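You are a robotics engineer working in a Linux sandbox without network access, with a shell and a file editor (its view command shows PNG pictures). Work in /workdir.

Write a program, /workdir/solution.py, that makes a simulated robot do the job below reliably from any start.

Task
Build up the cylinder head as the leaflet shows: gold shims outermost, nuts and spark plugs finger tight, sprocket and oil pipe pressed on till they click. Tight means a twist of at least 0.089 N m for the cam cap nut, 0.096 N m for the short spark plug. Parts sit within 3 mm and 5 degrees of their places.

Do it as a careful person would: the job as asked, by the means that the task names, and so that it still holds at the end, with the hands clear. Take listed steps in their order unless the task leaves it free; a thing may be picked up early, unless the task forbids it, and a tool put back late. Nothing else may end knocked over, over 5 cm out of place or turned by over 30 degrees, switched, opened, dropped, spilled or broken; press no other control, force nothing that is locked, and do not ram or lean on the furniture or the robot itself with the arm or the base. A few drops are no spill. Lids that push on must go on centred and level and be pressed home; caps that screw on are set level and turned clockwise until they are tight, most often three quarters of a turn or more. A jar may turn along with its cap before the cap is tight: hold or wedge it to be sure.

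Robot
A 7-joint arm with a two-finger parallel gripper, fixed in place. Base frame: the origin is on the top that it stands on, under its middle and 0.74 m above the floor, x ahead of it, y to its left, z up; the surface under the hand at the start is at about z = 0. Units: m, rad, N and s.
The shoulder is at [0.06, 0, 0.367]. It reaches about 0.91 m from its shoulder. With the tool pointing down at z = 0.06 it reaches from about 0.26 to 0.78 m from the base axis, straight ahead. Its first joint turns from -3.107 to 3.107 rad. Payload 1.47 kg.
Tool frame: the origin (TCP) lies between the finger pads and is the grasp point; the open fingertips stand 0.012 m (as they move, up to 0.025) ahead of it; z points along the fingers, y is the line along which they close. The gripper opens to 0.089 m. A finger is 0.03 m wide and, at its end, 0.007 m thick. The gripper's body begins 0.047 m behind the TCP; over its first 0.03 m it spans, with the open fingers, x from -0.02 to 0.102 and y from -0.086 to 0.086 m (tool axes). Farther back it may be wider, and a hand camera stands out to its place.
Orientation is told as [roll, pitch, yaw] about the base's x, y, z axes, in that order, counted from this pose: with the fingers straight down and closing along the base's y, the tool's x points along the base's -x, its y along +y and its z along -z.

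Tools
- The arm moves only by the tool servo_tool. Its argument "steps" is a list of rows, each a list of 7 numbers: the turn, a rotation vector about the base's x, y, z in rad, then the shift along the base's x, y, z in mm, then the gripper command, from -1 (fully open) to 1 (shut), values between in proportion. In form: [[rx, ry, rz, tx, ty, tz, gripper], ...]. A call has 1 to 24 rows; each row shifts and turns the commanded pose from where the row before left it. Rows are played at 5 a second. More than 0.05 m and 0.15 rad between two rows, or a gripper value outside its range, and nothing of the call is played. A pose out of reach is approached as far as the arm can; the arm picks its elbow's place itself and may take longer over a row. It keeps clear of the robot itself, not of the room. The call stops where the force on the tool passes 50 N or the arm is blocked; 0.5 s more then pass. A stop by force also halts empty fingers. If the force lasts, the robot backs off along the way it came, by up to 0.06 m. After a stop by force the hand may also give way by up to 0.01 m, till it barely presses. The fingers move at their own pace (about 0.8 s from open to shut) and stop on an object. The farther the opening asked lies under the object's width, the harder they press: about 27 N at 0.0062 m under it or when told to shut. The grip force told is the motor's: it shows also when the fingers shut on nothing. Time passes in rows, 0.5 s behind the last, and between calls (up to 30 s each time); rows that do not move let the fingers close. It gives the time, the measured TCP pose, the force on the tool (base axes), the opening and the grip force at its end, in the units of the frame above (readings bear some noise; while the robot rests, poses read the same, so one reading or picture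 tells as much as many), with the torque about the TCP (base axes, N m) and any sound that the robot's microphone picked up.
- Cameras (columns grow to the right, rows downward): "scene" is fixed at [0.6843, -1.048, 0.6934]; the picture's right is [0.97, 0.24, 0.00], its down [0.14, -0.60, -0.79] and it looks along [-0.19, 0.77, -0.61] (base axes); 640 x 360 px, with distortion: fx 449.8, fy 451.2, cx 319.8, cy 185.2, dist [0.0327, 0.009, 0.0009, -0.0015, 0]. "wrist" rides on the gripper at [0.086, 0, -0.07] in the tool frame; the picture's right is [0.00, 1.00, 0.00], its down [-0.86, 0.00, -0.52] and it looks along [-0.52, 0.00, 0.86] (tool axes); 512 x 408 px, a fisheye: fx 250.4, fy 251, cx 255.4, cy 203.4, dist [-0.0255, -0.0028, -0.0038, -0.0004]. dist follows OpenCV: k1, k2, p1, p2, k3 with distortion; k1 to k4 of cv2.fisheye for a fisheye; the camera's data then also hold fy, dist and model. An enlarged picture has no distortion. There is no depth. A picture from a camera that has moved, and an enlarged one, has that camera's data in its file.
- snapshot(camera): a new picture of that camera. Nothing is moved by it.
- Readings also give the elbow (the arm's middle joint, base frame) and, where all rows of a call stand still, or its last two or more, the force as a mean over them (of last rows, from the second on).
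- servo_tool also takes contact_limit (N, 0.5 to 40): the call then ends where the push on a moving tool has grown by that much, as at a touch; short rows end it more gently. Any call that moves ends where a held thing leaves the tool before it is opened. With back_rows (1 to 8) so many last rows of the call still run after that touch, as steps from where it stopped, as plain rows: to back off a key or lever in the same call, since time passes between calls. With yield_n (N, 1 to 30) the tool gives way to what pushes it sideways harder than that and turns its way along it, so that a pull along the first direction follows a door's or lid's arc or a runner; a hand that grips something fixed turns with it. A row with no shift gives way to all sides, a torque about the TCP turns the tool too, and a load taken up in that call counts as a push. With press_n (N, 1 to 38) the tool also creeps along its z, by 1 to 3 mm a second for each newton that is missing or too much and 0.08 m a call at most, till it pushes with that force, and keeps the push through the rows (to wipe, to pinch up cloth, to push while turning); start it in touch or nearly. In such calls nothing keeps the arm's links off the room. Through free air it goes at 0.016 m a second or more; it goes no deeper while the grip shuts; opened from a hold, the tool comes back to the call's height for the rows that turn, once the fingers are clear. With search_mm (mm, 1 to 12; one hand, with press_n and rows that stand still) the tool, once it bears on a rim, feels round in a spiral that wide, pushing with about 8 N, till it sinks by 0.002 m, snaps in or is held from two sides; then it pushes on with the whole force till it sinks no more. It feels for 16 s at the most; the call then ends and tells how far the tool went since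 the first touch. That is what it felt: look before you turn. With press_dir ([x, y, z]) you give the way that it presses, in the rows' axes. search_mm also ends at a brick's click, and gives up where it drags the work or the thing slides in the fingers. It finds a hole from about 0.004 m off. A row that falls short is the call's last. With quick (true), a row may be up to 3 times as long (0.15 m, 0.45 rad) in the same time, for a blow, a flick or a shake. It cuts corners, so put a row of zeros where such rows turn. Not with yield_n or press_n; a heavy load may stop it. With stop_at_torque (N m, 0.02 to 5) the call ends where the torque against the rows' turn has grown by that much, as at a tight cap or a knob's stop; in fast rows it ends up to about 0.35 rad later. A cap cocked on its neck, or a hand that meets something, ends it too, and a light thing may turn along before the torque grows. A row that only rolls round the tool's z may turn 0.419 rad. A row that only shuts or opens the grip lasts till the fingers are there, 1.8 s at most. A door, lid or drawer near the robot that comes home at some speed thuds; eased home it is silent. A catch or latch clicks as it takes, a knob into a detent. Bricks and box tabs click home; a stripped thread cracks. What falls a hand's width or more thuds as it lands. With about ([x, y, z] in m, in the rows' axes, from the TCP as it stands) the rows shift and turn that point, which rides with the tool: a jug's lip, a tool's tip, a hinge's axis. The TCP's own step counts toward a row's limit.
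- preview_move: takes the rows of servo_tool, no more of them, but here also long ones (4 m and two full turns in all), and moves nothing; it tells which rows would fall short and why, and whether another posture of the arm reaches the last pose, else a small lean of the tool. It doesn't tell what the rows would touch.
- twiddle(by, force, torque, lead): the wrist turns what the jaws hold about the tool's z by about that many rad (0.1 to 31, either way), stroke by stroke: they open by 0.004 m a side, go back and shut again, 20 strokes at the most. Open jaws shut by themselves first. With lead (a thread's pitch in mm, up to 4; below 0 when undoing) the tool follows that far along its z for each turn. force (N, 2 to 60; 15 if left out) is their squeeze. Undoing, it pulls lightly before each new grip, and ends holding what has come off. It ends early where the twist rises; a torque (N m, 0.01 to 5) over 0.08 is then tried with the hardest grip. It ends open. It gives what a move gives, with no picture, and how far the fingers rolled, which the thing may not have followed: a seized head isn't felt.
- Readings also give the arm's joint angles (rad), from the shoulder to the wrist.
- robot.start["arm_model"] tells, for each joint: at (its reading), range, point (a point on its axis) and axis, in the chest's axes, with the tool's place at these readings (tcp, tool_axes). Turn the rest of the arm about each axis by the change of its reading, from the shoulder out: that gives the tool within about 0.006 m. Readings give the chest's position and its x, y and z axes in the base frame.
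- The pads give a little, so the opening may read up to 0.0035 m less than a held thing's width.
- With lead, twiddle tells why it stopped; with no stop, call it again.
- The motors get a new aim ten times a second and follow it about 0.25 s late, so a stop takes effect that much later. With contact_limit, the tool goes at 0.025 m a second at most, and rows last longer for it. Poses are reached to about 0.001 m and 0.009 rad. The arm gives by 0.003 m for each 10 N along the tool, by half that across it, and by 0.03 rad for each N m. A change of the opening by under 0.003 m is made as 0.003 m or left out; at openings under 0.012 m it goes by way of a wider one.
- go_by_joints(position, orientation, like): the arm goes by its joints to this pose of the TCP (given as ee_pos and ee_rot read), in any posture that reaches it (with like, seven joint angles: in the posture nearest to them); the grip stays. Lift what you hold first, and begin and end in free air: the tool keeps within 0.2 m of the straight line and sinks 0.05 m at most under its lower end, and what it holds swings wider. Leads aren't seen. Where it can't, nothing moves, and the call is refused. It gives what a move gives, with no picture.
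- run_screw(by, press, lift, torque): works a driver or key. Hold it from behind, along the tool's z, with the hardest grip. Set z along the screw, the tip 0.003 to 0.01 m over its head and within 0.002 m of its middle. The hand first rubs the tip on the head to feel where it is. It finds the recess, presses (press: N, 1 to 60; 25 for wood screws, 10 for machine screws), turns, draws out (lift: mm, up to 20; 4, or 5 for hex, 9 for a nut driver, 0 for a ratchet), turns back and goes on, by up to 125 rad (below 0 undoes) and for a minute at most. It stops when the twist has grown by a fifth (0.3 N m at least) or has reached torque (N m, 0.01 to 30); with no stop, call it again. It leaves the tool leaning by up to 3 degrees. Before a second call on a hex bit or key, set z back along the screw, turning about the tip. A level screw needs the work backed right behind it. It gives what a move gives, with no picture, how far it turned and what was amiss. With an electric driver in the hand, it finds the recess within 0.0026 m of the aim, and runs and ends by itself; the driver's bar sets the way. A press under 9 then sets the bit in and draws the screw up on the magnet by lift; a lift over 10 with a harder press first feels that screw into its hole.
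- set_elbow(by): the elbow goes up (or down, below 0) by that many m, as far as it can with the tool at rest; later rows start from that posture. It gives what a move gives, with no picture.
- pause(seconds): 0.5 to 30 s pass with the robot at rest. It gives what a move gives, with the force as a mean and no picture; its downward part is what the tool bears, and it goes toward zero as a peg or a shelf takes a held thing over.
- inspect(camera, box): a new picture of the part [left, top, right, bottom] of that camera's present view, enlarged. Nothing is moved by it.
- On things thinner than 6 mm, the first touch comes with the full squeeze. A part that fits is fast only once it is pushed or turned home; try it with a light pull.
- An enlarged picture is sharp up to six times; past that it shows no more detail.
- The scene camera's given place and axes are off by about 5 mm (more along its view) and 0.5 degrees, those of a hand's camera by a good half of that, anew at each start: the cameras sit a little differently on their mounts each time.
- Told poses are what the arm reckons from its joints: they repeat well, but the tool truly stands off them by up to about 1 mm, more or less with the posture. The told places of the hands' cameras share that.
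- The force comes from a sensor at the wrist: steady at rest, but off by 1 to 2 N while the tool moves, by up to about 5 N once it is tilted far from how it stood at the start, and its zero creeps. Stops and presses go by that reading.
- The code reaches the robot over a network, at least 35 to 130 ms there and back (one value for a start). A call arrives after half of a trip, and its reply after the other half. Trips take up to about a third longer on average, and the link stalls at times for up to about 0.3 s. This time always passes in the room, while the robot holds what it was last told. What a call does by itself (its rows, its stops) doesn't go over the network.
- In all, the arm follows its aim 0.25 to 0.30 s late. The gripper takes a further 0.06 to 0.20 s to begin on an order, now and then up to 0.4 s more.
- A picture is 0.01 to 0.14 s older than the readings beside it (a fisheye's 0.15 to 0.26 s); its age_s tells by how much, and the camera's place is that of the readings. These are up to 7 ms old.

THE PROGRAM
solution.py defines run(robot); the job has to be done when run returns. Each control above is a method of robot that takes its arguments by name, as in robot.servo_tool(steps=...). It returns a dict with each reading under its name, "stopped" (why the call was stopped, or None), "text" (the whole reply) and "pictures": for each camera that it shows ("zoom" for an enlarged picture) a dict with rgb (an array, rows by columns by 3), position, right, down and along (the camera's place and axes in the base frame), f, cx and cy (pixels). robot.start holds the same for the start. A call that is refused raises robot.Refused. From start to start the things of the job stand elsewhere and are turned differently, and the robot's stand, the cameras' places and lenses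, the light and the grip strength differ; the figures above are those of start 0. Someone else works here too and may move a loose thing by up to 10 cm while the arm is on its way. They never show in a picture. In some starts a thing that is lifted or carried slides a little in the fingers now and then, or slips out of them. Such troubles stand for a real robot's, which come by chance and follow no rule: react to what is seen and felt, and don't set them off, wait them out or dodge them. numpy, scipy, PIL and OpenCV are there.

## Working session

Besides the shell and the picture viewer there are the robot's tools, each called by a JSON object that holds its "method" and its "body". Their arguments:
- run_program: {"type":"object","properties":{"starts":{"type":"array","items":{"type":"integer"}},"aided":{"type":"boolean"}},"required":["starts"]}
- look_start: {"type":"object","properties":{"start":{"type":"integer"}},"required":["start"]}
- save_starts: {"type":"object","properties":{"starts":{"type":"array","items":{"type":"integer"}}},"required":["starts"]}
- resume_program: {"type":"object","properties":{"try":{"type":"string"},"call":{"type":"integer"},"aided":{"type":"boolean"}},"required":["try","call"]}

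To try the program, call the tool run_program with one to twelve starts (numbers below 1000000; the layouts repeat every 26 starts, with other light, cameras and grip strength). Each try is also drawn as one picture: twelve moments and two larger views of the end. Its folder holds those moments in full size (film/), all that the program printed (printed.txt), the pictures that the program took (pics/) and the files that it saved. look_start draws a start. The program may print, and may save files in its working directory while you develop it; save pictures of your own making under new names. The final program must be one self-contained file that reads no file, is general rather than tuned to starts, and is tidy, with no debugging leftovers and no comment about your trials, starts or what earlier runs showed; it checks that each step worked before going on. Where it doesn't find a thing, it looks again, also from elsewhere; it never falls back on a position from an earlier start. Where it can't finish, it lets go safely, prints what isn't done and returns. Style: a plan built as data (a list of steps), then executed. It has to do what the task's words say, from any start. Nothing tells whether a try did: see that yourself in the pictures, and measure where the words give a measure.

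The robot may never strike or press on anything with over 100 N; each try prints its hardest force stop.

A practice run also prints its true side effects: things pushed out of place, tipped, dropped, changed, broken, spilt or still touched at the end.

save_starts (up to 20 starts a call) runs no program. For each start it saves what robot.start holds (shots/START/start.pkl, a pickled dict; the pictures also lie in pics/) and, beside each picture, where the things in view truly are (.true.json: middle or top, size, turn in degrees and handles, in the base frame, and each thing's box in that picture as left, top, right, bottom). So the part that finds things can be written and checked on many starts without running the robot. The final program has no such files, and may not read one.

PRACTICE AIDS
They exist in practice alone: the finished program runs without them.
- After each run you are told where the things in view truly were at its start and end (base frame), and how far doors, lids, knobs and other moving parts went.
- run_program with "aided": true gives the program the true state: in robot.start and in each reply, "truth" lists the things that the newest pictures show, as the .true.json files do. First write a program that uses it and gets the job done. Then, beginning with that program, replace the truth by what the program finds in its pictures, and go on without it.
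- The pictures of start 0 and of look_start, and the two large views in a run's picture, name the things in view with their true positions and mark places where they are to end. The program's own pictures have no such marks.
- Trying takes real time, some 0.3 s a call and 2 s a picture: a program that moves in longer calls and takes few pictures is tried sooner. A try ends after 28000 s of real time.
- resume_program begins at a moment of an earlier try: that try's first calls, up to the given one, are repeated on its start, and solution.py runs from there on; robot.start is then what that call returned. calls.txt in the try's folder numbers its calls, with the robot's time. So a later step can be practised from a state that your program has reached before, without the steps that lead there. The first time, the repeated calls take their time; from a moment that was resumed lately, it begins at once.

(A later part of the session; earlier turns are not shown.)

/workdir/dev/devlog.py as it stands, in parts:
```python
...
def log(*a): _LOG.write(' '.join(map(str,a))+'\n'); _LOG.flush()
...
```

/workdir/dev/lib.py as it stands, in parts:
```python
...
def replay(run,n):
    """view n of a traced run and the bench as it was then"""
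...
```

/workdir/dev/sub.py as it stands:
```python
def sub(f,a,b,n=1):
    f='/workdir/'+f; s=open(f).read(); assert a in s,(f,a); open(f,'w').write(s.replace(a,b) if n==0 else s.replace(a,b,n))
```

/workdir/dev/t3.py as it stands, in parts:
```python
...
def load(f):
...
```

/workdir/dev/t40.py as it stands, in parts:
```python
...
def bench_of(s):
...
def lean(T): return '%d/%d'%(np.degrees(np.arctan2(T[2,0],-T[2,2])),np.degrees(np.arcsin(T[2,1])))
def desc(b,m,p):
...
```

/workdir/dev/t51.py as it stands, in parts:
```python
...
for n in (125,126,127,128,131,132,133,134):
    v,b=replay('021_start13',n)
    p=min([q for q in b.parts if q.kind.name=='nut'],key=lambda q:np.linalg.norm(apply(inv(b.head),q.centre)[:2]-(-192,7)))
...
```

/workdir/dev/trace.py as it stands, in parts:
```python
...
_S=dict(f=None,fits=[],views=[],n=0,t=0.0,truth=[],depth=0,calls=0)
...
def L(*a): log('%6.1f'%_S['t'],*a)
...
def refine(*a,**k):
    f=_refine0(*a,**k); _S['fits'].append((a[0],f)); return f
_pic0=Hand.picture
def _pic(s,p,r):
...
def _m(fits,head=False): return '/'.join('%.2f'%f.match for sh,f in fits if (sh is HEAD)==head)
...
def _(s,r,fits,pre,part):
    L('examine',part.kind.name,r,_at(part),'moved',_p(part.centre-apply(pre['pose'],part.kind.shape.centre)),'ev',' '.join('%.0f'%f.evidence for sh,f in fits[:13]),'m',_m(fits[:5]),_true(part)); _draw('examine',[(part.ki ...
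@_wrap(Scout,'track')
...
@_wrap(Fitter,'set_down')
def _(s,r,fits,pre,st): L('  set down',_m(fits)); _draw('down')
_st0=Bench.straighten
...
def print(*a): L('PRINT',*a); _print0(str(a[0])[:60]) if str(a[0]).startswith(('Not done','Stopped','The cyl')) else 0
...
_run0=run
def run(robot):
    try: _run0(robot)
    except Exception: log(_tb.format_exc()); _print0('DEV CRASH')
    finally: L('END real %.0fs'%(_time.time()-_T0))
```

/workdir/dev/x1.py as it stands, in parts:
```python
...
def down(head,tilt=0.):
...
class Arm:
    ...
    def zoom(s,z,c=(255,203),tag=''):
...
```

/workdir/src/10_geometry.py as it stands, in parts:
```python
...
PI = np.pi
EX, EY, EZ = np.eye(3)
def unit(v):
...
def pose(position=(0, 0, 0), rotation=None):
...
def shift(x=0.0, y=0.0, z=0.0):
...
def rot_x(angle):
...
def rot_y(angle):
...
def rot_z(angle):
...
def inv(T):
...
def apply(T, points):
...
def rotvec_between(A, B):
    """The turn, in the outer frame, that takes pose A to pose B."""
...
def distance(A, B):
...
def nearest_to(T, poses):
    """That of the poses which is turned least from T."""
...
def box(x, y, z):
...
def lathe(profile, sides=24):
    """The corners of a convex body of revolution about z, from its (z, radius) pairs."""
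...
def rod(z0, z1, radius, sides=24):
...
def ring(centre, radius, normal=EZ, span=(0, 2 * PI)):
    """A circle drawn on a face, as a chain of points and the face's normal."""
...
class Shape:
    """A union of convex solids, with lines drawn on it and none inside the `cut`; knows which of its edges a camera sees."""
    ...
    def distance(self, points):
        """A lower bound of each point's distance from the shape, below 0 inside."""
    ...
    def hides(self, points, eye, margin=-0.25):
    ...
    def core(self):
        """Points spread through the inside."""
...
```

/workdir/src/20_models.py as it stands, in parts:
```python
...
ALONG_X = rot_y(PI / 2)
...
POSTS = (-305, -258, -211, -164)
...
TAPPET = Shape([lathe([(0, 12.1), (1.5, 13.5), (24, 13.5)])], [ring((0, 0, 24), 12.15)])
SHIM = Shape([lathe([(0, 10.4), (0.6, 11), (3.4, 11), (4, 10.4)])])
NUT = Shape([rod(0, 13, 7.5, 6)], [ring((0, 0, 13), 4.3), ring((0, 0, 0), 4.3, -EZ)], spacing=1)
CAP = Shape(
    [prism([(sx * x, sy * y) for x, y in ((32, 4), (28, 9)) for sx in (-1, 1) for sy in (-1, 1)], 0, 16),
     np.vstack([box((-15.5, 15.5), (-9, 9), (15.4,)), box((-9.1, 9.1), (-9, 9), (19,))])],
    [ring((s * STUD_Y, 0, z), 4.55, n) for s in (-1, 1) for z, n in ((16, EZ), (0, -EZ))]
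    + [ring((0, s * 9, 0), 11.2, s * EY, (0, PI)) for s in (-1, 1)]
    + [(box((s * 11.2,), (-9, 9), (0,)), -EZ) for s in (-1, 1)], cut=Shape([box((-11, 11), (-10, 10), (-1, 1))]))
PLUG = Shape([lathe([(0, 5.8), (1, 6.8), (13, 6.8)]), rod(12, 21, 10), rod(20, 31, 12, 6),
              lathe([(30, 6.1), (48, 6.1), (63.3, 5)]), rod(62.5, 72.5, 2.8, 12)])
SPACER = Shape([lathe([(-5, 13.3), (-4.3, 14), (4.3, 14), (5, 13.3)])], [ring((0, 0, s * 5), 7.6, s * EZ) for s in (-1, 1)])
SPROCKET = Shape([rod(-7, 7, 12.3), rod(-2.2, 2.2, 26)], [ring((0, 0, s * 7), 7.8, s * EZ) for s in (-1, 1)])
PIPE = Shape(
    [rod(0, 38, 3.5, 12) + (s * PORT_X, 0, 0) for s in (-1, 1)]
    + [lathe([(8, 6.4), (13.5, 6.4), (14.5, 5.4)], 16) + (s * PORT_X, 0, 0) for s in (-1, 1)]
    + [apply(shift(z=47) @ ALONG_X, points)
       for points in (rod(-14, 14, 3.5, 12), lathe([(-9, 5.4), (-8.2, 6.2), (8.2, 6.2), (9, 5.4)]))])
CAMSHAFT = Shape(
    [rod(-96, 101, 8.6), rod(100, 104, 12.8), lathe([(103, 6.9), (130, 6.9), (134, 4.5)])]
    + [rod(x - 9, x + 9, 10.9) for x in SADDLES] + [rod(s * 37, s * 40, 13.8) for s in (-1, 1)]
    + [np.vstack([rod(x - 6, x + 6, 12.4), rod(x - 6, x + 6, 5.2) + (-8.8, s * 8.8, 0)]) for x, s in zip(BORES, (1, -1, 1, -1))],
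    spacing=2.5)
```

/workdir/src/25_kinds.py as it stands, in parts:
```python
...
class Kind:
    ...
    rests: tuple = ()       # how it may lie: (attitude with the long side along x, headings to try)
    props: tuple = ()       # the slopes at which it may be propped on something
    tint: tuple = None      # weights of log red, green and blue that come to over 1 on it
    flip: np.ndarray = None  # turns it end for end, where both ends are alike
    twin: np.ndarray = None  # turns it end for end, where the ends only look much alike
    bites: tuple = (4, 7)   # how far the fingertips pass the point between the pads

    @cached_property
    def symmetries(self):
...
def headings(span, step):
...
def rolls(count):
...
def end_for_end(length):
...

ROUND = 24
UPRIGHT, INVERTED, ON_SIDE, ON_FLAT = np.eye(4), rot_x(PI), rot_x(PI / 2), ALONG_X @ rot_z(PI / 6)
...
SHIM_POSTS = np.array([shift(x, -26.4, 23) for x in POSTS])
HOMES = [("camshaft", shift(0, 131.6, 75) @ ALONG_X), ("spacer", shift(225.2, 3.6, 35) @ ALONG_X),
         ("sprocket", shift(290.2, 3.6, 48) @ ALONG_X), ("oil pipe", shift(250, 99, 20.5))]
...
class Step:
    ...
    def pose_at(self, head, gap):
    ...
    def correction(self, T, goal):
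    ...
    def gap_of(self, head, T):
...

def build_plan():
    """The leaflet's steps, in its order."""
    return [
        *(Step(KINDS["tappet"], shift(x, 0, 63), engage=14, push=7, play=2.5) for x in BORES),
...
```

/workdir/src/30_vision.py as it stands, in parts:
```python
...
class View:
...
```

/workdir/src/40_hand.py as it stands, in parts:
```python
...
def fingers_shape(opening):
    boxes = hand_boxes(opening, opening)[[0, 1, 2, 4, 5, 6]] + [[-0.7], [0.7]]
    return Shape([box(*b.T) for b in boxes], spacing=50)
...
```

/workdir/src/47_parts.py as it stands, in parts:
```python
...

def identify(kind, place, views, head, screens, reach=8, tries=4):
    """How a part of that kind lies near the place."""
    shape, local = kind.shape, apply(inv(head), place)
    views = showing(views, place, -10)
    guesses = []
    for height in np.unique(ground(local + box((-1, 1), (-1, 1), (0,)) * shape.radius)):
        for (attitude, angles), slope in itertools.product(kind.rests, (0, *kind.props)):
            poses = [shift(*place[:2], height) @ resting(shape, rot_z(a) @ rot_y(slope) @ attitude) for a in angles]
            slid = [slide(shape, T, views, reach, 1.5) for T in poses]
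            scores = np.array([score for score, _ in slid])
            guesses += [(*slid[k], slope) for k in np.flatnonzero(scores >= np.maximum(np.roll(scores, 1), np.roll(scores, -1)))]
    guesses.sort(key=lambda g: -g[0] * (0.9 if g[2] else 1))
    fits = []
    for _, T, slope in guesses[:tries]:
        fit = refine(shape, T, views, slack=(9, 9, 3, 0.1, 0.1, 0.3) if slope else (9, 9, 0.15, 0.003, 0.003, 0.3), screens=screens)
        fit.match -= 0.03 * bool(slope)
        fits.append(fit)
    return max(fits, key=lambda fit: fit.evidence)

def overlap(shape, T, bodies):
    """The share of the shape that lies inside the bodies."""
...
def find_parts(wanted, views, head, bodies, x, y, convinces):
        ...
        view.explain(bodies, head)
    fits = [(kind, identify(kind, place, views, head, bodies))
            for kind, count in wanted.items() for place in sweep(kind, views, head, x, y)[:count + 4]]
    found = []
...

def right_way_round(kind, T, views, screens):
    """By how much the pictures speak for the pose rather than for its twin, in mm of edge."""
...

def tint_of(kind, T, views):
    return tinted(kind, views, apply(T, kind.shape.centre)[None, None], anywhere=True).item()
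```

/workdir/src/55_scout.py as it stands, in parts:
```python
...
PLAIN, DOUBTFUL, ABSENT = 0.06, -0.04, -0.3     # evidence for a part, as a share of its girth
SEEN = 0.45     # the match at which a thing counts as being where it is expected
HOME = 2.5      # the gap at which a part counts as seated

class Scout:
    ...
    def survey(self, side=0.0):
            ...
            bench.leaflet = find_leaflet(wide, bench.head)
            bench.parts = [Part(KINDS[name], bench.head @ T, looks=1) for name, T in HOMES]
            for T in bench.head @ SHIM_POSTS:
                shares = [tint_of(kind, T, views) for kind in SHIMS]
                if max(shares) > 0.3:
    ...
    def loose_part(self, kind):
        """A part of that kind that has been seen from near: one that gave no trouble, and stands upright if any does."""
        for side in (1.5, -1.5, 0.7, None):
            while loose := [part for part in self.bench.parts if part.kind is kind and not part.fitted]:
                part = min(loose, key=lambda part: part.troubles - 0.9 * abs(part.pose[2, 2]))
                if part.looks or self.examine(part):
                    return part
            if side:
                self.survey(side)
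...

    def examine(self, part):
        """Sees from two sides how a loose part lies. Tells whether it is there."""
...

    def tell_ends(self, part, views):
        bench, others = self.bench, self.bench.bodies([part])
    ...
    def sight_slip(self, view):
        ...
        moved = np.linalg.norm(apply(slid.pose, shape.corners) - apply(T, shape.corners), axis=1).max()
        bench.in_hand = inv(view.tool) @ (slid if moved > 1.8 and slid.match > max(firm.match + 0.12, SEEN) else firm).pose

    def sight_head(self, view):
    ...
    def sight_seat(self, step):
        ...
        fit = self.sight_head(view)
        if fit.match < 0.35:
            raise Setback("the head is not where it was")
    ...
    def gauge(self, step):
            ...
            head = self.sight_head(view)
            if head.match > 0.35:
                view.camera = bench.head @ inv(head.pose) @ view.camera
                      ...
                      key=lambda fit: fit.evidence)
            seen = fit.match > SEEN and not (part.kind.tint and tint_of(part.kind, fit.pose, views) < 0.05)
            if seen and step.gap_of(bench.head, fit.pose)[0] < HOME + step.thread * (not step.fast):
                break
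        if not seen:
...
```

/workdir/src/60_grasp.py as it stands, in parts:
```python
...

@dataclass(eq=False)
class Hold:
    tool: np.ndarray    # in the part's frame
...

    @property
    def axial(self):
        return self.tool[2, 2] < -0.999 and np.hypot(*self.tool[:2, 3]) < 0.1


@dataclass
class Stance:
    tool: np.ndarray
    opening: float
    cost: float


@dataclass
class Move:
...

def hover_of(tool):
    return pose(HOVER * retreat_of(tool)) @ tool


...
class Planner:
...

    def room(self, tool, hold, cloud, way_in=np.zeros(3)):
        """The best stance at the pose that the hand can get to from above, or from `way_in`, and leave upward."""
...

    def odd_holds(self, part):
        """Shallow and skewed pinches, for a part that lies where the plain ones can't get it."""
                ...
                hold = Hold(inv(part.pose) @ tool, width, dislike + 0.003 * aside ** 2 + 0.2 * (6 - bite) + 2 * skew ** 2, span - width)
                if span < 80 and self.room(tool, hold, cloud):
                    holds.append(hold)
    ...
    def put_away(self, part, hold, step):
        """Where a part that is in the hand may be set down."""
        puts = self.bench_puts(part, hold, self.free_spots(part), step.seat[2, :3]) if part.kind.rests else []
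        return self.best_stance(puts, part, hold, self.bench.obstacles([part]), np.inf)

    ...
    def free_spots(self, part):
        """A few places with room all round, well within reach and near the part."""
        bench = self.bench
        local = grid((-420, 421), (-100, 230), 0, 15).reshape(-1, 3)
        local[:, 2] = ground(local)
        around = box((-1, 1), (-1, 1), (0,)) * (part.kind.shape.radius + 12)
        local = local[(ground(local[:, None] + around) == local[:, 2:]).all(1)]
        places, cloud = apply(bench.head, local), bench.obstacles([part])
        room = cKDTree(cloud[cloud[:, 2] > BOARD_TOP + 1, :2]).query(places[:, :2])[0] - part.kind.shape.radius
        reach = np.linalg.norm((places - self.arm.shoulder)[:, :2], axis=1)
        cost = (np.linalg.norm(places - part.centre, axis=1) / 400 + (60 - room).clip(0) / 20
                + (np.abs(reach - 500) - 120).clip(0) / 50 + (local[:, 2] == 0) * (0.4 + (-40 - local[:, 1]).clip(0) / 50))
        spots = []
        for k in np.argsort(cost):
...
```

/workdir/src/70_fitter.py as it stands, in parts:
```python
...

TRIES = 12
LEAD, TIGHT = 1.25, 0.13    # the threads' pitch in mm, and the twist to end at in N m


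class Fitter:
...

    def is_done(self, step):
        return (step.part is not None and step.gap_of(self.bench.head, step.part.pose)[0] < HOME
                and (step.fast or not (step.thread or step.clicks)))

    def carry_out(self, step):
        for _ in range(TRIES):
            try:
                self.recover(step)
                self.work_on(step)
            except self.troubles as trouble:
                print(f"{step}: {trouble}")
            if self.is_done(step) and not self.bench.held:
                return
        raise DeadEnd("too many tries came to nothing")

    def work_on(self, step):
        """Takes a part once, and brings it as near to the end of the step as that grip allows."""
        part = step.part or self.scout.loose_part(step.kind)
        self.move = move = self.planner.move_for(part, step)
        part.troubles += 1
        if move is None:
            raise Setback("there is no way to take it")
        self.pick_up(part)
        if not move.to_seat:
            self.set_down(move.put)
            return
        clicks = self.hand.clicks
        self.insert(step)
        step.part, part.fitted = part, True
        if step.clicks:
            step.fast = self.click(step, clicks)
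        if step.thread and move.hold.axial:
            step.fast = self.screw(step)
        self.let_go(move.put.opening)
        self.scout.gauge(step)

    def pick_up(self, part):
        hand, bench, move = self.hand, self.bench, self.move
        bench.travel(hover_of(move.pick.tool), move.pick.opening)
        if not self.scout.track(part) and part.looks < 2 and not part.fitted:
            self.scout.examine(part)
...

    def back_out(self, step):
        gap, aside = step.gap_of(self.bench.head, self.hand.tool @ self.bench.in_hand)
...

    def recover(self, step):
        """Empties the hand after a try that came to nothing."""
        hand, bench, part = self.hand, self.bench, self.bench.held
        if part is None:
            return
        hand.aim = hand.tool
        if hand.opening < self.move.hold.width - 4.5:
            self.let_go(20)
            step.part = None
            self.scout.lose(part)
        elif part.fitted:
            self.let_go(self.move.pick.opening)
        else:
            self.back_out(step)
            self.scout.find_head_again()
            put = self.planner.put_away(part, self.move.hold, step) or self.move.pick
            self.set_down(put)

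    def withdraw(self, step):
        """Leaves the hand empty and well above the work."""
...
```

```bash
cd /workdir; cp -r src /tmp/src_021; cat > dev/p1.py <<'E'
from sub import sub
# models
sub('src/20_models.py','''SPROCKET = Shape([rod(-7, 7, 12.3), rod(-2.2, 2.2, 26)], [ring((0, 0, s * 7), 7.8, s * EZ) for s in (-1, 1)])''',
'''SPROCKET = Shape([lathe([(-7, 12.3), (-6.3, 13), (6.3, 13), (7, 12.3)]), rod(-2.2, 2.2, 27.3)],
                 [ring((0, 0, s * z), r, s * EZ) for s in (-1, 1) for z, r in ((7, 8.1), (6.2, 13.1))], cut=Shape([rod(-3, 3, 30)]))''')
sub('src/40_hand.py','''    boxes = hand_boxes(opening, opening)[[0, 1, 2, 4, 5, 6]] + [[-0.7], [0.7]]''','''    boxes = hand_boxes(opening, opening)[:10] + [[-0.7], [0.7]]''')
# kinds
s=open('/workdir/src/25_kinds.py').read()
a=s.index('ROUND = 24'); b=s.index('@dataclass(eq=False)\nclass Step')
s=s[:a]+'''def propped(rests, slopes):
    return tuple((rot_y(slope) @ attitude, angles) for attitude, angles in rests for slope in slopes)


ROUND = 24
UPRIGHT, INVERTED, ON_SIDE, ON_FLAT = np.eye(4), rot_x(PI), rot_x(PI / 2), ALONG_X @ rot_z(PI / 6)
GOLD, BLUE = (0.7, 0.7, -1.4), (-2, 0, 2)
PLUG_RESTS = ((ON_FLAT, headings(360, 10)),)
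CAP_RESTS = (UPRIGHT, headings(180, 10)), (INVERTED, headings(180, 10)), (ON_SIDE, headings(360, 10))
KINDS = {kind.name: kind for kind in (
    Kind("plug", PLUG, 2, [((0, 0, 42), EY, 12, 0), ((0, 0, 49), EY, 12, 0), ((0, 0, 58), EY, 10.6, 0.4), ((0, 0, 7), EY, 13.6, 1),
                           ((0, 0, 25), EY, 23, 1), ((0, 0, 36), EZ, 74, 1.2)], ROUND,
         PLUG_RESTS, propped(PLUG_RESTS, (-0.3, -0.15, 0.15, 0.3))),
    Kind("tappet", TAPPET, 4, [((0, 0, 20), EY, 27, 0), ((0, 0, 10), EY, 27, 0.1), ((0, 0, 12), EZ, 24, 0.5)], ROUND,
         ((UPRIGHT, [0]), (ON_FLAT, headings(180, 15))), twin=end_for_end(24)),
    Kind("nut", NUT, 4, [((0, 0, 10), EY, 13, 0), ((0, 0, 10), EX, 15, 0.6)], 6,
         ((UPRIGHT, headings(60, 20)), (ON_FLAT, headings(180, 20))), tint=GOLD, flip=end_for_end(13)),
    Kind("cap", CAP, 2, [((0, 0, 10), EX, 64, 0), ((0, 0, 11), EY, 18, 0.2)]
         + [((22, 0, 9), s * axis, width, 0.6) for s in (-1, 1) for axis, width in ((EY, 18), (EZ, 16))], 2,
         CAP_RESTS, propped(CAP_RESTS, (-0.33, 0.33))),
    *(Kind(name, SHIM, 2, [((0, 0, 2), EY, 22, 0)], ROUND, ((UPRIGHT, [0]),), ((rot_y(0.45), headings(360, 20)),), tint,
           end_for_end(4), bites=(2.6, 1.4), homes=tuple(shift(x, -26.4, 23) for x in POSTS))
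      for name, tint in (("gold shim", GOLD), ("blue shim", BLUE))),
    Kind("camshaft", CAMSHAFT, 1, [((0, 0, 0), s * EY, 17.4, 0) for s in (-1, 1)], homes=(shift(0, 131.6, 75) @ ALONG_X,)),
    Kind("spacer", SPACER, 1, [((0, 0, 0), EY, 28, 0)], ROUND, ((UPRIGHT, [0]), (ALONG_X, headings(180, 15))),
         flip=INVERTED, homes=(shift(225.2, 3.6, 35) @ ALONG_X,)),
    Kind("sprocket", SPROCKET, 1, [((0, 0, 0), EY, 55, 0)], ROUND, ((UPRIGHT, [0]),),
         flip=INVERTED, homes=(shift(290.2, 3.6, 48) @ ALONG_X,)),
    Kind("oil pipe", PIPE, 1, [((0, 0, 47), EY, 12.6, 0), ((0, 0, 30), EX, 51, 1)], 2, ((ON_SIDE, headings(360, 10)),),
         homes=(shift(250, 99, 20.5),)))}
SHIMS = KINDS["gold shim"], KINDS["blue shim"]


'''+s[b:]
open('/workdir/src/25_kinds.py','w').write(s)
sub('src/25_kinds.py','''    props: tuple = ()       # the slopes at which it may be propped on something
''','''    props: tuple = ()       # the same, for when it is propped on something
''')
sub('src/25_kinds.py','''pass the point between the pads
''','''pass the point between the pads
    homes: tuple = ()       # the poses, in the head frame, at which the kit's holders keep it
''')
sub('src/25_kinds.py','''    @property
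    def standoff(self):''','''    @property
    def guided(self):
        """Whether a hole or a pin leads the part to its seat."""
        return self.engage > 3

    @property
    def standoff(self):''')
# identify
s=open('/workdir/src/47_parts.py').read()
a=s.index('def identify('); b=s.index('def overlap(')
s=s[:a]+'''def identify(kind, place, views, head, screens, reach=8, tries=4):
    """The likeliest ways in which a part of that kind lies near the place."""
    shape, local = kind.shape, apply(inv(head), place)
    views = showing(views, place, -10)
    guesses = []
    for height in np.unique(ground(local + box((-1, 1), (-1, 1), (0,)) * shape.radius)):
        for k, (attitude, angles) in enumerate(kind.rests + kind.props):
            slid = [slide(shape, shift(*place[:2], height) @ resting(shape, rot_z(a) @ attitude), views, reach, 1.5) for a in angles]
            scores = np.array([score for score, _ in slid])
            peaks = np.flatnonzero(scores >= np.maximum(np.roll(scores, 1), np.roll(scores, -1)))
            guesses += [(*slid[peak], k >= len(kind.rests)) for peak in peaks]
    guesses.sort(key=lambda g: -g[0] * (0.9 if g[2] else 1))
    return [refine(shape, T, views, slack=(9, 9, 3, 0.1, 0.1, 0.3) if is_propped else (9, 9, 0.15, 0.003, 0.003, 0.3), screens=screens)
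            for _, T, is_propped in guesses[:tries]]


'''+s[b:]
s=s.replace('''    fits = [(kind, identify(kind, place, views, head, bodies))
''','''    fits = [(kind, max(identify(kind, place, views, head, bodies), key=lambda fit: fit.evidence))
''')
a=s.index('def right_way_round('); b=s.index('def tint_of(')
s=s[:a]+'''def edge_support(shape, T, views, screens, reaches=(1.2, 0.8)):
    """How well the edges alone bear out the pose, when each picture may shift it a little."""
    fits = [refine(shape, T, [view], reaches, (1, 1, 1, 0.02, 0.02, 0.02), screens=screens) for view in views]
    found, length = sum(fit.match * fit.length for fit in fits), sum(fit.length for fit in fits)
    return Fit(T, found / max(length, 1e-6), (found - CHANCE * length) / 1.5, length)


def right_way_round(kind, T, views, screens):
    """By how much the pictures speak for the pose rather than for its twin."""
    this, other = (edge_support(kind.shape, guess, views, screens, (1.2, 0.8, 0.4)) for guess in (T, T @ kind.twin))
    return this.evidence - other.evidence


'''+s[b:]
open('/workdir/src/47_parts.py','w').write(s)
# scout
sub('src/55_scout.py','''            bench.parts = [Part(KINDS[name], bench.head @ T, looks=1) for name, T in HOMES]
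            for T in bench.head @ SHIM_POSTS:
''','''            bench.parts = [Part(kind, bench.head @ kind.homes[0], looks=1) for kind in KINDS.values() if len(kind.homes) == 1]
            for T in bench.head @ SHIMS[0].homes:
''')
sub('src/55_scout.py','''        for side in (1.5, -1.5, 0.7, None):
            while loose := [part for part in self.bench.parts if part.kind is kind and not part.fitted]:
                part = min(loose, key=lambda part: part.troubles - 0.9 * abs(part.pose[2, 2]))
                if part.looks or self.examine(part):
                    return part
''','''        bench = self.bench
        for side in (1.5, -1.5, 0.7, None):
            while loose := [part for part in bench.parts if part.kind is kind and not part.fitted]:
                part = min(loose, key=lambda part: part.troubles - 0.9 * abs(part.pose[2, 2]))
                if part.looks or self.examine(part):
                    return part
            for part in [Part(kind, bench.head @ T) for T in kind.homes]:
                if all(np.linalg.norm(other.centre - part.centre) > 12 for other in bench.parts) and self.examine(part):
                    bench.parts.append(part)
                    return part
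''')
sub('src/55_scout.py','''                if part.looks or self.examine(part):
                    return part
            for part''','''                if part.looks or self.verify(part):
                    return part
            for part''')
s=open('/workdir/src/55_scout.py').read()
a=s.index('    def examine('); b=s.index('    def tell_ends(')
s=s[:a]+'''    def verify(self, part):
        """Examines a loose part, and looks for it round about if it is not there."""
        there = self.examine(part)
        if not there:
            self.mistaken.append(part)
            self.lose(part)
        return there

    def examine(self, part):
        """Sees from two sides how a loose part lies. Tells whether it is there."""
        bench, kind, before = self.bench, part.kind, part.centre
        radius, others = kind.shape.radius + 25, bench.bodies([part])
        views = [bench.look(before, radius, 160 + radius, *way) for way in ((-0.8, -0.5), (0.8, -0.2))]
        for view in views:
            view.explain(others, bench.head)
        fits = [refine(kind.shape, part.pose, views, (4, 3, 2, 1.2, 0.8), (3, 3, 0.3, 0.01, 0.01, 0.05), screens=others)]
        fits += identify(kind, before, views, bench.head, others, reach=10, tries=9)
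        fit, edges = max(((fit, edge_support(kind.shape, fit.pose, views, others)) for fit in fits),
                         key=lambda pair: pair[0].evidence + pair[1].evidence)
        if fit.evidence < PLAIN * kind.shape.girth and edges.match < CLEARLY_SEEN or kind.tint and tint_of(kind, fit.pose, views) < 0.1:
            return False
        part.pose = fit.pose
        if kind.twin is not None:
            self.tell_ends(part, views)
        part.looks = 1 + part.looks * (np.linalg.norm(part.centre - before) < 3)
        return True

'''+s[b:]
s=s.replace('''SEEN = 0.45     # the match at which a thing counts as being where it is expected
''','''SEEN, CLEARLY_SEEN, HEAD_SEEN = 0.45, 0.62, 0.22    # matches at which a thing counts as being where it is expected
''')
s=s.replace('''        bench.in_hand = inv(view.tool) @ (slid if moved > 1.8 and slid.match > max(firm.match + 0.12, SEEN) else firm).pose
''','''        marked = moved > 2.5 or np.linalg.norm(rotvec_between(T, slid.pose)) > 0.09
        bench.in_hand = inv(view.tool) @ (slid if marked and slid.match > max(firm.match + 0.12, SEEN) else firm).pose
''')
s=s.replace('if fit.match < 0.35:','if fit.match < HEAD_SEEN:').replace('if head.match > 0.35:','if head.match > HEAD_SEEN:')
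s=s.replace('''            seen = fit.match > SEEN and not''','''            if not step.guided:
                beside = slide(shape, step.pose_at(bench.head, 1), views, 14)[1]
                beside = refine(shape, beside, views, slack=(3, 3, 1, 0.05, 0.05, 0.05), screens=others)
                fit = beside if beside.match > fit.match + 0.12 else fit
            seen = fit.match > SEEN and not''')
s=s.replace('''            if seen and step.gap_of(bench.head, fit.pose)[0] < HOME + step.thread * (not step.fast):
''','''            if seen and step.has_reached(bench.head, fit.pose, HOME + step.thread * (not step.fast)):
''')
open('/workdir/src/55_scout.py','w').write(s)
sub('src/25_kinds.py','''

def build_plan():''','''
    def has_reached(self, head, T, gap):
        short, aside = self.gap_of(head, T)
        return short < gap and aside < 2.5


def build_plan():''')
# planner
f='src/60_grasp.py'
sub(f,'''        return self.tool[2, 2] < -0.999 and np.hypot(*self.tool[:2, 3]) < 0.1
''','''        return abs(self.tool[2, 2]) > 0.997 and np.hypot(*apply(self.tool, (0, 0, 20))[:2]) < 2.2
''')
sub(f,'''    opening: float
    cost: float

''','''    opening: float
    cost: float
    way: np.ndarray     # from there to where the hand hovers before and after

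''')
sub(f,'''def hover_of(tool):
    return pose(HOVER * retreat_of(tool)) @ tool
''','''def comes_free(part, way, cloud):
    """Whether the part, taken out that way and then upward, gets past what hangs over it."""
    shape = part.kind.shape
    roof = cloud[cloud[:, 2] > apply(part.pose, shape.corners)[:, 2].max() + 1]
    roof = roof[np.linalg.norm((roof - part.centre)[:, :2], axis=1) < shape.radius + np.linalg.norm(way[:2])]
    path = [s * way for s in (0.3, 0.6, 1)] + [way + z * EZ for z in (12, 24, 36, 48)]
    return not any((shape.distance(apply(inv(part.pose), roof - offset)) < 0).any() for offset in path)
''')
s=open('/workdir/'+f).read()
a=s.index('    def room('); b=s.index('    def odd_holds(')
s=s[:a]+'''    def room(self, tool, hold, cloud, way=None, way_in=np.zeros(3)):
        """The best stance at the pose that the hand can get to and leave that way (else upward), and get to from `way_in`."""
        stance, way = None, HOVER * retreat_of(tool) if way is None else way
        path = [s * way for s in (0, 0.3, 0.6, 1)] + [way + 40 * EZ] + [way_in, way_in / 2] * int(way_in.any())
        for gap, margin, dislike in ROOMS:
            boxes = hold.boxes(gap)
            if not all(self.bench.is_clear(pose(offset) @ tool, boxes, cloud, margin, min(margin, 0.3)) for offset in path):
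                break
            stance = Stance(tool, hold.width + hold.skew + 2 * gap, dislike, way)
        return stance

    def room_to_take(self, part, tool, hold, cloud):
        """The best stance for lifting the part; a hand that leans far may instead draw it back from under something."""
        stances = [self.room(tool, hold, cloud)]
        if tool[2, 2] > -0.8 and (stances[0] is None or stances[0].cost > 1 or not comes_free(part, stances[0].way, cloud)):
            back = np.cross(tool[:3, 1], retreat_of(tool))
            drawn = self.room(tool, hold, cloud, -55 * back * np.sign(back @ tool[:3, 2]) + 6 * retreat_of(tool))
            stances.append(drawn and replace(drawn, cost=drawn.cost + 0.8))
        return min((stance for stance in stances if stance and comes_free(part, stance.way, cloud)), key=lambda s: s.cost, default=None)

    def best_stance(self, ranked, part, hold, cloud, limit, taking=False, way_in=np.zeros(3), suits=None):
        best, screens = None, [(shape, inv(T)) for shape, T in self.bench.bodies([part]) if shape.radius > 100]
        for cost, tool in ranked:
            if cost >= limit:
                break
            stance = self.room_to_take(part, tool, hold, cloud) if taking else self.room(tool, hold, cloud, way_in=way_in)
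            if stance:
                hover = pose(stance.way) @ tool
                points, eye = apply(tool @ inv(hold.tool), part.kind.shape.core[:8]), apply(hover, CAMERA[:3, 3])
                hidden = np.any([shape.hides(apply(S, points), apply(S, eye)) for shape, S in screens], axis=0)
                stance.cost += cost + 1.2 * hidden.mean() * (not way_in.any())
                if (stance.cost < limit and (suits is None or suits(tool @ inv(hold.tool)))
                        and all(self.bench.posture(T, cloud) is not None for T in (tool, hover, pose(way_in) @ tool))):
                    best, limit = stance, stance.cost
        return best

    def choose(self, part, holds, puts_for, limit=np.inf, **terms):
        """The cheapest move; `puts_for` ranks the tool poses at which a hold may put the part."""
        cloud, options, best = self.bench.obstacles([part]), [], None
        for hold in holds:
            picks = self.ranked(part.pose @ part.kind.symmetries @ hold.tool)
            puts = picks and puts_for(hold)
            if puts:
                options.append((hold.cost + picks[0][0] + puts[0][0], hold, picks, puts))
        for least, hold, picks, puts in sorted(options, key=lambda option: option[0]):
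            if least >= limit:
                break
            pick = self.best_stance(picks, part, hold, cloud, limit - hold.cost - puts[0][0], taking=True)
            put = pick and self.best_stance(puts, part, hold, cloud, limit - hold.cost - pick.cost, **terms)
            if put:
                best = Move(hold, pick, put, inv(pick.tool) @ part.pose)
                limit = best.cost
        return best

    def move_for(self, part, step):
        """Straight to the seat where that is handy, else first to a better place or attitude on the bench."""
        direct = self.to_seat(part, step)
        if direct and (part.fitted or len(part.kind.homes) == 1 or direct.cost < AWKWARD + part.troubles):
            return direct
        move = self.to_bench(part, step, holds_of(part.kind), direct) or direct
        if move is None or move.pick.cost > AWKWARD:
            move = self.to_bench(part, step, self.odd_holds(part), move) or move
        return move

'''+s[b:]
s=s.replace('if span < 80 and self.room(tool, hold, cloud):','if span < 80 and self.room_to_take(part, tool, hold, cloud):')
s=s.replace('''        """Where a part that is in the hand may be set down."""
        puts = self.bench_puts(part, hold, self.free_spots(part), step.seat[2, :3]) if part.kind.rests else []
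''','''        """Where a part that is in the hand may be set down; None for one that is better put back."""
        puts = [] if len(part.kind.homes) == 1 else self.bench_puts(part, hold, self.free_spots(part), step.seat[2, :3])
''')
open('/workdir/'+f,'w').write(s)
# fitter
s=open('/workdir/src/70_fitter.py').read()
a=s.index('    def is_done('); b=s.index('    def back_out(')
s=s[:a]+'''    def is_done(self, step):
        return (step.part is not None and step.has_reached(self.bench.head, step.part.pose, HOME)
                and (step.fast or not (step.thread or step.clicks)))

    def carry_out(self, step):
        for _ in range(TRIES):
            try:
                self.recover(step)
                if not self.is_done(step):
                    self.work_on(step)
            except self.troubles as trouble:
                print(f"{step}: {trouble}")
            if self.is_done(step) and not self.bench.held:
                return
        raise DeadEnd("too many tries came to nothing")

    def work_on(self, step):
        """Takes a part once, and brings it as near to the end of the step as that grip allows."""
        part = step.part or self.scout.loose_part(step.kind)
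        self.move = move = self.planner.move_for(part, step)
        part.troubles += 1
        if move is None:
            part.looks = 0
            raise (Setback if part.troubles < 4 else DeadEnd)(f"there is no way to take the {step.kind.name}")
        self.pick_up(part)
        if not move.to_seat:
            step.part, part.fitted = None, False
            self.set_down(move.put, move.put.tool @ move.in_hand)
            return
        clicks = self.hand.clicks
        self.insert(step)
        step.part, part.fitted = part, True
        if step.clicks:
            step.fast = self.click(step, clicks)
        if step.thread and self.present_hold().axial:
            step.fast = self.screw(step)
        self.let_go(move.put)
        self.scout.gauge(step)

    def pick_up(self, part):
        hand, bench, move = self.hand, self.bench, self.move
        way, out = move.pick.way, unit(move.pick.way)
        bench.travel(pose(way) @ move.pick.tool, move.pick.opening)
        if not self.scout.track(part) and part.looks < 2 and not part.fitted:
            self.scout.verify(part)
            raise Setback("it is not as it was")
        tool = part.pose @ inv(move.in_hand)
        if distance(tool, move.pick.tool) > 2.5 and not self.planner.room(tool, move.hold, bench.obstacles([part]), way):
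            raise Setback("it has shifted")
        hand.line(pose(way) @ tool)
        hand.advance(pose(-SINK * out) @ tool, 10, 5)
        reached = (hand.tool[:3, 3] - tool[:3, 3]) @ out < 2
        if reached:
            hand.set_opening(0)
        if not reached or not -3.5 < hand.opening - move.hold.width < move.hold.skew + 2.5:
            self.planner.shunned.append(tool)
            hand.set_opening(move.pick.opening)
            hand.line(pose(way) @ tool)
            part.looks = 0
            if not reached:
                self.scout.search_near(part.centre)
            raise Setback("the fingers did not get it" if reached else "the fingers met something")
        offset = apply(inv(hand.tool), tool[:3, 3])
        bench.held, bench.in_hand = part, shift(offset[0], 0, offset[2]) @ move.in_hand
        self.scout.sight_grip()
        if not part.fitted:
            hand.follow([pose(share * way + lift * EZ) @ hand.aim for share, lift in ((0.2, 2), (1, 2), (1, 10))])
            self.check_held()

    def present_hold(self):
        return replace(self.move.hold, tool=inv(self.bench.in_hand))

    def has_lost_hold(self):
        return self.hand.opening < self.move.hold.width - 4.5

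    def check_held(self):
        if self.has_lost_hold():
            raise Setback("it slipped out of the fingers")

    def check_slide(self, step):
        """A part that has slid in the fingers must still leave them room at the seat, and a screwed one be held square."""
        bench, move, hold = self.bench, self.move, self.present_hold()
        if distance(bench.in_hand, move.in_hand) > 2.5 or np.linalg.norm(rotvec_between(bench.in_hand, move.in_hand)) > 0.07:
            tool = step.correction(move.put.tool @ bench.in_hand, move.put.tool @ move.in_hand) @ move.put.tool
            if step.thread and not step.stands and not hold.axial or not self.planner.room(tool, hold, bench.obstacles()):
                raise Setback("it has slid in the fingers")

    def set_down(self, stance, goal):
        """Sets the held part down at that pose."""
        hand, bench, part = self.hand, self.bench, self.bench.held
        bench.travel(pose(stance.way) @ goal @ inv(bench.in_hand))
        self.check_held()
        self.scout.sight_slip(hand.picture(apply(hand.tool @ bench.in_hand, part.kind.shape.centre), part.kind.shape.radius + 15))
        tool = goal @ inv(bench.in_hand)
        hand.line(pose(0.4 * stance.way) @ tool)
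        hand.advance(shift(z=-2) @ tool, 3, 4)
        self.let_go(stance)
        part.looks = 0
        if stance is not self.move.pick:
            part.pose = settled(part.kind, part.pose, bench.head)

    def let_go(self, stance):
        hand, bench = self.hand, self.bench
        bench.held.pose = hand.tool @ bench.in_hand
        bench.held = None
        if hand.command > 0.99:
            hand.set_opening(stance.opening)
        hand.line(pose(stance.way) @ hand.aim, rests=1)

    def insert(self, step):
        """Brings the held part in as far as it goes without being screwed or clicked."""
        hand, bench = self.hand, self.bench
        if step.part and step.has_reached(bench.head, step.part.pose, step.engage) and self.push_in(step, bench.head):
            return
        step.part, bench.held.fitted = None, False
        for _ in range(3):
            self.back_out(step)
            T = nearest_to(self.move.put.tool @ bench.in_hand, step.pose_at(bench.head, step.standoff) @ step.kind.symmetries)
            bench.travel(step.correction(self.move.put.tool @ bench.in_hand, T) @ self.move.put.tool)
            if self.push_in(step, self.line_up(step)):
                return
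        self.planner.shunned.append(self.move.put.tool)
        raise Setback("it does not go in")

    def line_up(self, step):
        """Brings the held part square before its seat, just short of touching. Gives the head frame as seen from there."""
        for _ in range(4):
            self.check_held()
            head, T = self.scout.sight_seat(step)
            self.check_slide(step)
            goal = nearest_to(T, step.pose_at(head, step.engage + 3) @ step.kind.symmetries)
            gap, aside = step.gap_of(head, T)
            self.hand.line(step.correction(T, goal) @ self.hand.aim, 15, rests=1)
            if gap < step.engage + 6 and aside < 0.8:
                break
        return head

    def push_in(self, step, head):
        hand, out, free_force = self.hand, step.out(head), self.hand.force

        def gap():
            return step.gap_of(head, hand.tool @ self.bench.in_hand)[0]

        goal = pose(-out * (max(gap() - step.thread, 0) + 2)) @ hand.aim
        for _ in range(4):
            before = gap()
            hand.line(goal, 3 if step.engage > 10 else 1.5, contact_limit=step.push)
            if gap() < step.thread + step.play or before - gap() < 1:
                break
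        if gap() > step.thread + step.play and step.guided:
            hand.follow([], rests=2, press_n=10, search_mm=3, press_dir=(-out).tolist())
            hand.aim = hand.tool
        hand.ease(free_force)
        self.check_held()
        short, aside = step.gap_of(head, hand.tool @ self.bench.in_hand)
        return short < step.thread + step.play and aside < 4.5

'''+s[b:]
a=s.index('    def recover('); b=s.index('    def withdraw(')
s=s[:a]+'''    def recover(self, step):
        """Empties the hand after a try that came to nothing."""
        hand, bench, part = self.hand, self.bench, self.bench.held
        if part is None:
            return
        hand.aim = hand.tool
        if self.has_lost_hold():
            self.let_go(Stance(hand.tool, 20, 0, HOVER * EZ))
            self.scout.trace_dropped(part, step)
        elif part.fitted:
            self.let_go(self.move.pick)
        else:
            self.back_out(step)
            self.scout.find_head_again()
            put = self.planner.put_away(part, self.present_hold(), step)
            self.set_down(put or self.move.pick, put.tool @ bench.in_hand if put else part.pose)

'''+s[b:]
s=s.replace('TRIES = 12\n','TRIES = 12\nSINK = 0.8      # how much deeper than the pinch the hand is sent, as it ends a little short\n')
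open('/workdir/src/70_fitter.py','w').write(s)
sub('src/55_scout.py','''    def verify(self, part):''','''    def trace_dropped(self, part, step):
        """Finds a part that fell out of the fingers: on its seat, near where it fell, or anywhere."""
        bench = self.bench
        if np.linalg.norm((part.centre - step.pose_at(bench.head, 0)[:3, 3])[:2]) < 15:
            step.part, part.fitted, part.pose = part, True, step.pose_at(bench.head, step.engage)
            self.gauge(step)
            return
        step.part = None
        self.lose(part)
        if sum(other.kind is part.kind for other in bench.parts) < part.kind.count:
            self.survey()

    def verify(self, part):''')
E
cd dev; python3 p1.py; cd ..; ./build.sh; grep -n "hover_of\|HOMES\|SHIM_POSTS" src/*.py dev/t4*.py dev/trace.py dev/t2*.py
```

```text
1948 solution.py
dev/t40.py:8:    b.parts=[Part(KINDS[n],H@T) for n,T in HOMES]+[Part(SHIMS[k%2],H@T) for k,T in enumerate(SHIM_POSTS)]+[Part(KINDS[n],T) for n,T in pickle.load(open(f'/workdir/v/parts{s}.pkl','rb'))]
dev/t43.py:20:            if b.posture(T,cloud) is not None and b.posture(hover_of(T),cloud) is not None:
dev/t20.py:9:    bodies=[(HEAD,H),(FIXTURES,H),(LEAFLET,L),(ARM_BASE,np.eye(4))]+[(KINDS[n].shape,H@T) for n,T in HOMES]+[(SHIM,H@T) for T in SHIM_POSTS]
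```

```bash
cd /workdir; cat >> dev/lib.py <<'E'
HOMES=[(n,KINDS[n].homes[0]) for n in ('camshaft','spacer','sprocket','oil pipe')]; SHIM_POSTS=np.array(SHIMS[0].homes)
E
cd dev; python3 - <<'E'
from sub import sub
sub('dev/trace.py',"def _(s,r,fits,pre,st): L('  set down'","def _(s,r,fits,pre,st,goal): L('  set down'")
sub('dev/trace.py',"def run(robot):\n    try:","def run(robot):\n    log(_os.getcwd())\n    try:")
sub('dev/trace.py',"'ev',' '.join('%.0f'%f.evidence for sh,f in fits[:13]),'m',_m(fits[:5])","'ev',' '.join('%.0f'%f.evidence for sh,f in fits[:6]),'es',' '.join('%.0f/%.2f'%(f.evidence,f.match) for f in _S.pop('es',[])[:6])")
sub('dev/trace.py',"_pic0=Hand.picture","_es0=edge_support\ndef edge_support(*a,**k):\n    f=_es0(*a,**k); _S.setdefault('es',[]).append(f); return f\n_pic0=Hand.picture")
E
cat > t53.py <<'E'
from t41 import *
# the tappet under the camshaft's end
v,b=replay('021_start1',len(glob.glob('/workdir/runs/021_start1/pics/*zoom.png')))
p=[q for q in b.parts if q.kind.name=='tappet' and not q.fitted][0]; print(apply(inv(b.head),p.centre))
pl=Planner(b); t=time.time(); m=pl.move_for(p,build_plan()[3])
print(m and (m.to_seat,desc(b,m,p),m.pick.way,m.pick.cost),time.time()-t)
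# holder parts, and the same lying flat
for s in (4,9,12):
    b=bench_of(s); pl=Planner(b); plan=build_plan()
    for st in plan:
        p=[q for q in b.parts if q.kind is st.kind and not q.fitted][0]
        if st.kind.name in('spacer','sprocket','oil pipe'):
            t=time.time(); m=pl.move_for(p,st); out=[m and desc(b,m,p)+' %.0fs'%(time.time()-t)]
            for att,_ in st.kind.rests:
                p.pose=b.head@shift(170,-20,15)@resting(p.kind.shape,rot_z(1)@att); t=time.time(); m=pl.move_for(p,st); out.append(m and (m.to_seat,desc(b,m,p)+' %.0fs'%(time.time()-t)))
            print(s,st,out,flush=True)
        p.pose=st.pose_at(b.head,0); p.fitted=True
E
time python3 t53.py
```

```text
[-83.44 131.58  28.5 ]
(False, 'c10.9 w24 47/0>2/0', array([-18.69, -51.73,   6.  ]), np.float64(2.1206210101913774)) 41.778980016708374
4 spacer at (109, 0) ['c1.2 w28 0/0>0/0 3s', (False, 'c4.7 w28 0/0>62/0 2s'), (True, 'c1.6 w28 19/0>19/-14 3s')]
4 sprocket at (122, 0) ['c0.5 w55 20/0>20/0 0s', (False, 'c2.0 w55 -10/0>0/0 3s')]
4 oil pipe at (0, 35) ['c0.2 w12 0/0>0/0 1s', None]
9 spacer at (109, 0) ['c0.9 w28 0/0>0/0 3s', (False, 'c4.4 w28 0/0>62/0 2s'), (True, 'c1.2 w28 19/0>19/0 3s')]
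9 sprocket at (122, 0) ['c0.1 w55 9/0>9/0 0s', (False, 'c1.4 w55 -9/0>0/0 2s')]
9 oil pipe at (0, 35) ['c0.1 w12 0/0>0/0 1s', (False, 'c3.6 w51 -20/0>-10/0 12s')]
12 spacer at (109, 0) ['c0.9 w28 0/0>0/0 4s', (False, 'c4.4 w28 0/0>62/0 2s'), (True, 'c1.2 w28 19/0>19/0 3s')]
12 sprocket at (122, 0) ['c0.1 w55 9/0>9/0 0s', (False, 'c1.4 w55 -9/0>0/0 2s')]
12 oil pipe at (0, 35) ['c0.2 w12 0/0>0/0 1s', (False, 'c4.0 w51 -16/0>-6/0 12s')]
real	1m53.044s
user	1m51.268s
sys	0m0.426s
```

```bash
cd /workdir/dev; cat > t54.py <<'E'
from t41 import *
from collections import Counter
for s in (4,0,12):
    b=bench_of(s); pl=Planner(b); plan=build_plan()
    for st in plan:
        ps=[q for q in b.parts if q.kind is st.kind and not q.fitted]
        if not ps: continue
        p=ps[0]
        if st.kind.name in('spacer','sprocket','oil pipe'):
            att=st.kind.rests[0][0]
            p.pose=b.head@shift(-170,70,15)@resting(p.kind.shape,rot_z(1)@att); cloud=b.obstacles([p])
            seats = st.pose_at(b.head, st.thread + st.play - 1.5) @ rolls(st.kind.spins); C=Counter()
            for h in holds_of(p.kind):
                picks=pl.ranked(p.pose@p.kind.symmetries@h.tool); puts=pl.ranked(seats@h.tool)
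                if picks and puts:
                    a=pl.best_stance(picks,p,h,cloud,np.inf,taking=True); r=[pl.room(T,h,cloud,way_in=st.out(b.head)*st.standoff) for _,T in puts]
                    c=pl.best_stance(puts,p,h,cloud,np.inf,way_in=st.out(b.head)*st.standoff)
                    C[(bool(a),any(r),bool(c),lean(picks[0][1]),lean(puts[0][1]))]+=1
            print(s,st,dict(C),flush=True)
        p.pose=st.pose_at(b.head,0); p.fitted=True
E
time python3 t54.py
```

```text
4 spacer at (109, 0) {(False, False, False, '59/0', '-30/0'): 10, (False, True, True, '59/0', '-30/15'): 9, (False, False, False, '59/0', '-30/15'): 1, (False, False, False, '-30/0', '59/0'): 10}
4 sprocket at (122, 0) {(False, False, False, '59/0', '-30/0'): 8, (True, False, False, '59/0', '-30/0'): 2, (False, True, True, '59/0', '-30/15'): 8, (True, True, True, '59/0', '-30/15'): 2, (False, False, False, '-30/0', '59/0'): 9, (True, False, False, '-30/0', '59/0'): 1}
4 oil pipe at (0, 35) {(False, True, True, '60/0', '-29/0'): 9, (False, False, False, '60/0', '-29/0'): 1, (False, True, True, '-30/0', '59/0'): 6, (False, False, False, '-30/0', '59/0'): 1}
0 spacer at (109, 0) {(False, False, False, '59/0', '-30/0'): 10, (False, True, True, '-29/0', '60/0'): 10, (False, True, True, '59/0', '-30/0'): 10, (False, False, False, '-30/0', '59/0'): 10}
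0 sprocket at (122, 0) {(False, False, False, '59/0', '-30/0'): 8, (True, False, False, '59/0', '-30/0'): 2, (False, True, True, '-29/0', '60/0'): 9, (True, True, True, '-29/0', '60/0'): 1, (False, True, True, '59/0', '-30/0'): 8, (True, True, True, '59/0', '-30/0'): 2, (False, False, False, '-30/0', '59/0'): 9, (True, False, False, '-30/0', '59/0'): 1}
0 oil pipe at (0, 35) {(False, True, True, '60/0', '-29/0'): 9, (False, False, False, '60/0', '-29/0'): 1, (False, True, True, '-30/0', '59/0'): 6, (False, False, False, '-30/0', '59/0'): 1}
12 spacer at (109, 0) {(False, False, False, '59/0', '-30/0'): 6, (False, False, False, '60/0', '-30/0'): 4, (False, True, True, '59/0', '-30/0'): 10, (False, False, False, '-30/0', '59/0'): 10}
12 sprocket at (122, 0) {(False, False, False, '60/0', '-30/0'): 4, (False, False, False, '59/0', '-30/0'): 4, (True, False, False, '59/0', '-30/0'): 2, (False, True, True, '59/0', '-30/0'): 8, (True, True, True, '59/0', '-30/0'): 2, (False, False, False, '-30/0', '59/0'): 9, (True, False, False, '-30/0', '59/0'): 1}
12 oil pipe at (0, 35) {(False, True, True, '60/0', '-29/0'): 9, (False, False, False, '60/0', '-29/0'): 1, (False, False, False, '-30/0', '59/0'): 3, (False, True, True, '-30/0', '59/0'): 4}
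real	0m32.989s
user	0m32.932s
sys	0m0.174s
```

```bash
cd /workdir/dev; python3 - <<'E'
from sub import sub
f='src/25_kinds.py'
sub(f,'''Kind("spacer", SPACER, 1, [((0, 0, 0), EY, 28, 0)], ROUND,''','''Kind("spacer", SPACER, 1, [((0, 0, 0), EY, 28, 0), ((0, 0, 2), EY, 28, 0.5)], ROUND,''')
sub(f,'''         homes=(shift(250, 99, 20.5),)))}''','''         bites=(2.5, 4, 7), homes=(shift(250, 99, 20.5),)))}''')
E
cat > mksub.py <<'E'
# mksub.py 18:cap0,nut0,nut1 4:... -> dev/subset.py ; indices into the plan
import sys,pickle
T={}
for a in sys.argv[1:]:
    s,ix=a.split(':'); st=pickle.load(open(f'/workdir/shots/{s}/start.pkl','rb'))
    T[tuple(round(x,2) for x in st['ee_pos'])]=[k for r in ix.split(',') for k in (range(int(r.split('-')[0]),int(r.split('-')[-1])+1))]
open('/workdir/dev/subset.py','w').write('''
_SUB=%r
_bp0=build_plan; _run1=run
def run(robot):
    global build_plan
    k=min(_SUB,key=lambda p:np.linalg.norm(np.array(p)-robot.start['ee_pos'])); ix=_SUB[k] if np.linalg.norm(np.array(k)-robot.start['ee_pos'])<0.012 else range(20)
    build_plan=lambda:[_bp0()[i] for i in ix]
    _run1(robot)
'''%T); print(T)
E
python3 mksub.py 18:9,11,12 4:8-10,15-19 9:8-10,15-19 12:8-10,15-19
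cat > inv18.py <<'E'

_lp0=Scout.loose_part
def _lp(s,kind):
    if kind.name=='nut':
        for p in s.bench.parts:
            if p.kind is kind and not p.fitted and np.linalg.norm(p.centre[:2]-(356,-745))<15: p.troubles=-3
    return _lp0(s,kind)
Scout.loose_part=_lp
E
cd ..; python3 - <<'E'
import sys; sys.path.insert(0,'dev')
from lib import *
for i,s in enumerate(build_plan()): print(i,s,end='; ')
E
./build.sh dev/devlog.py dev/trace.py dev/subset.py dev/inv18.py; cat dev/devlog.py | tail -1; cat dev/quick.py
```

```text
{(0.31, -0.4, 0.31): [9, 11, 12], (0.44, 0.3, 0.29): [8, 9, 10, 15, 16, 17, 18, 19], (0.45, -0.09, 0.36): [8, 9, 10, 15, 16, 17, 18, 19], (0.42, 0.19, 0.36): [8, 9, 10, 15, 16, 17, 18, 19]}
0 tappet at (-78, 0); 1 tappet at (-22, 0); 2 tappet at (22, 0); 3 tappet at (78, 0); 4 gold shim at (-78, 0); 5 blue shim at (-22, 0); 6 blue shim at (22, 0); 7 gold shim at (78, 0); 8 camshaft at (0, 0); 9 cap at (-50, 0); 10 cap at (50, 0); 11 nut at (-50, -23); 12 nut at (-50, 23); 13 nut at (50, -23); 14 nut at (50, 23); 15 spacer at (109, 0); 16 sprocket at (122, 0); 17 oil pipe at (0, 35); 18 plug at (-50, -64); 19 plug at (50, -64); 2103 solution.py
def _said(text): return [l.replace("the force on the tool changed by as much as was asked; the commanded pose now lies on the row's line, as far along as the tool got","TOUCH")[:170] for l in text.split('\n') if l.split(':')[0] not in _SKIP and l.strip()]
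QUICK=True
```

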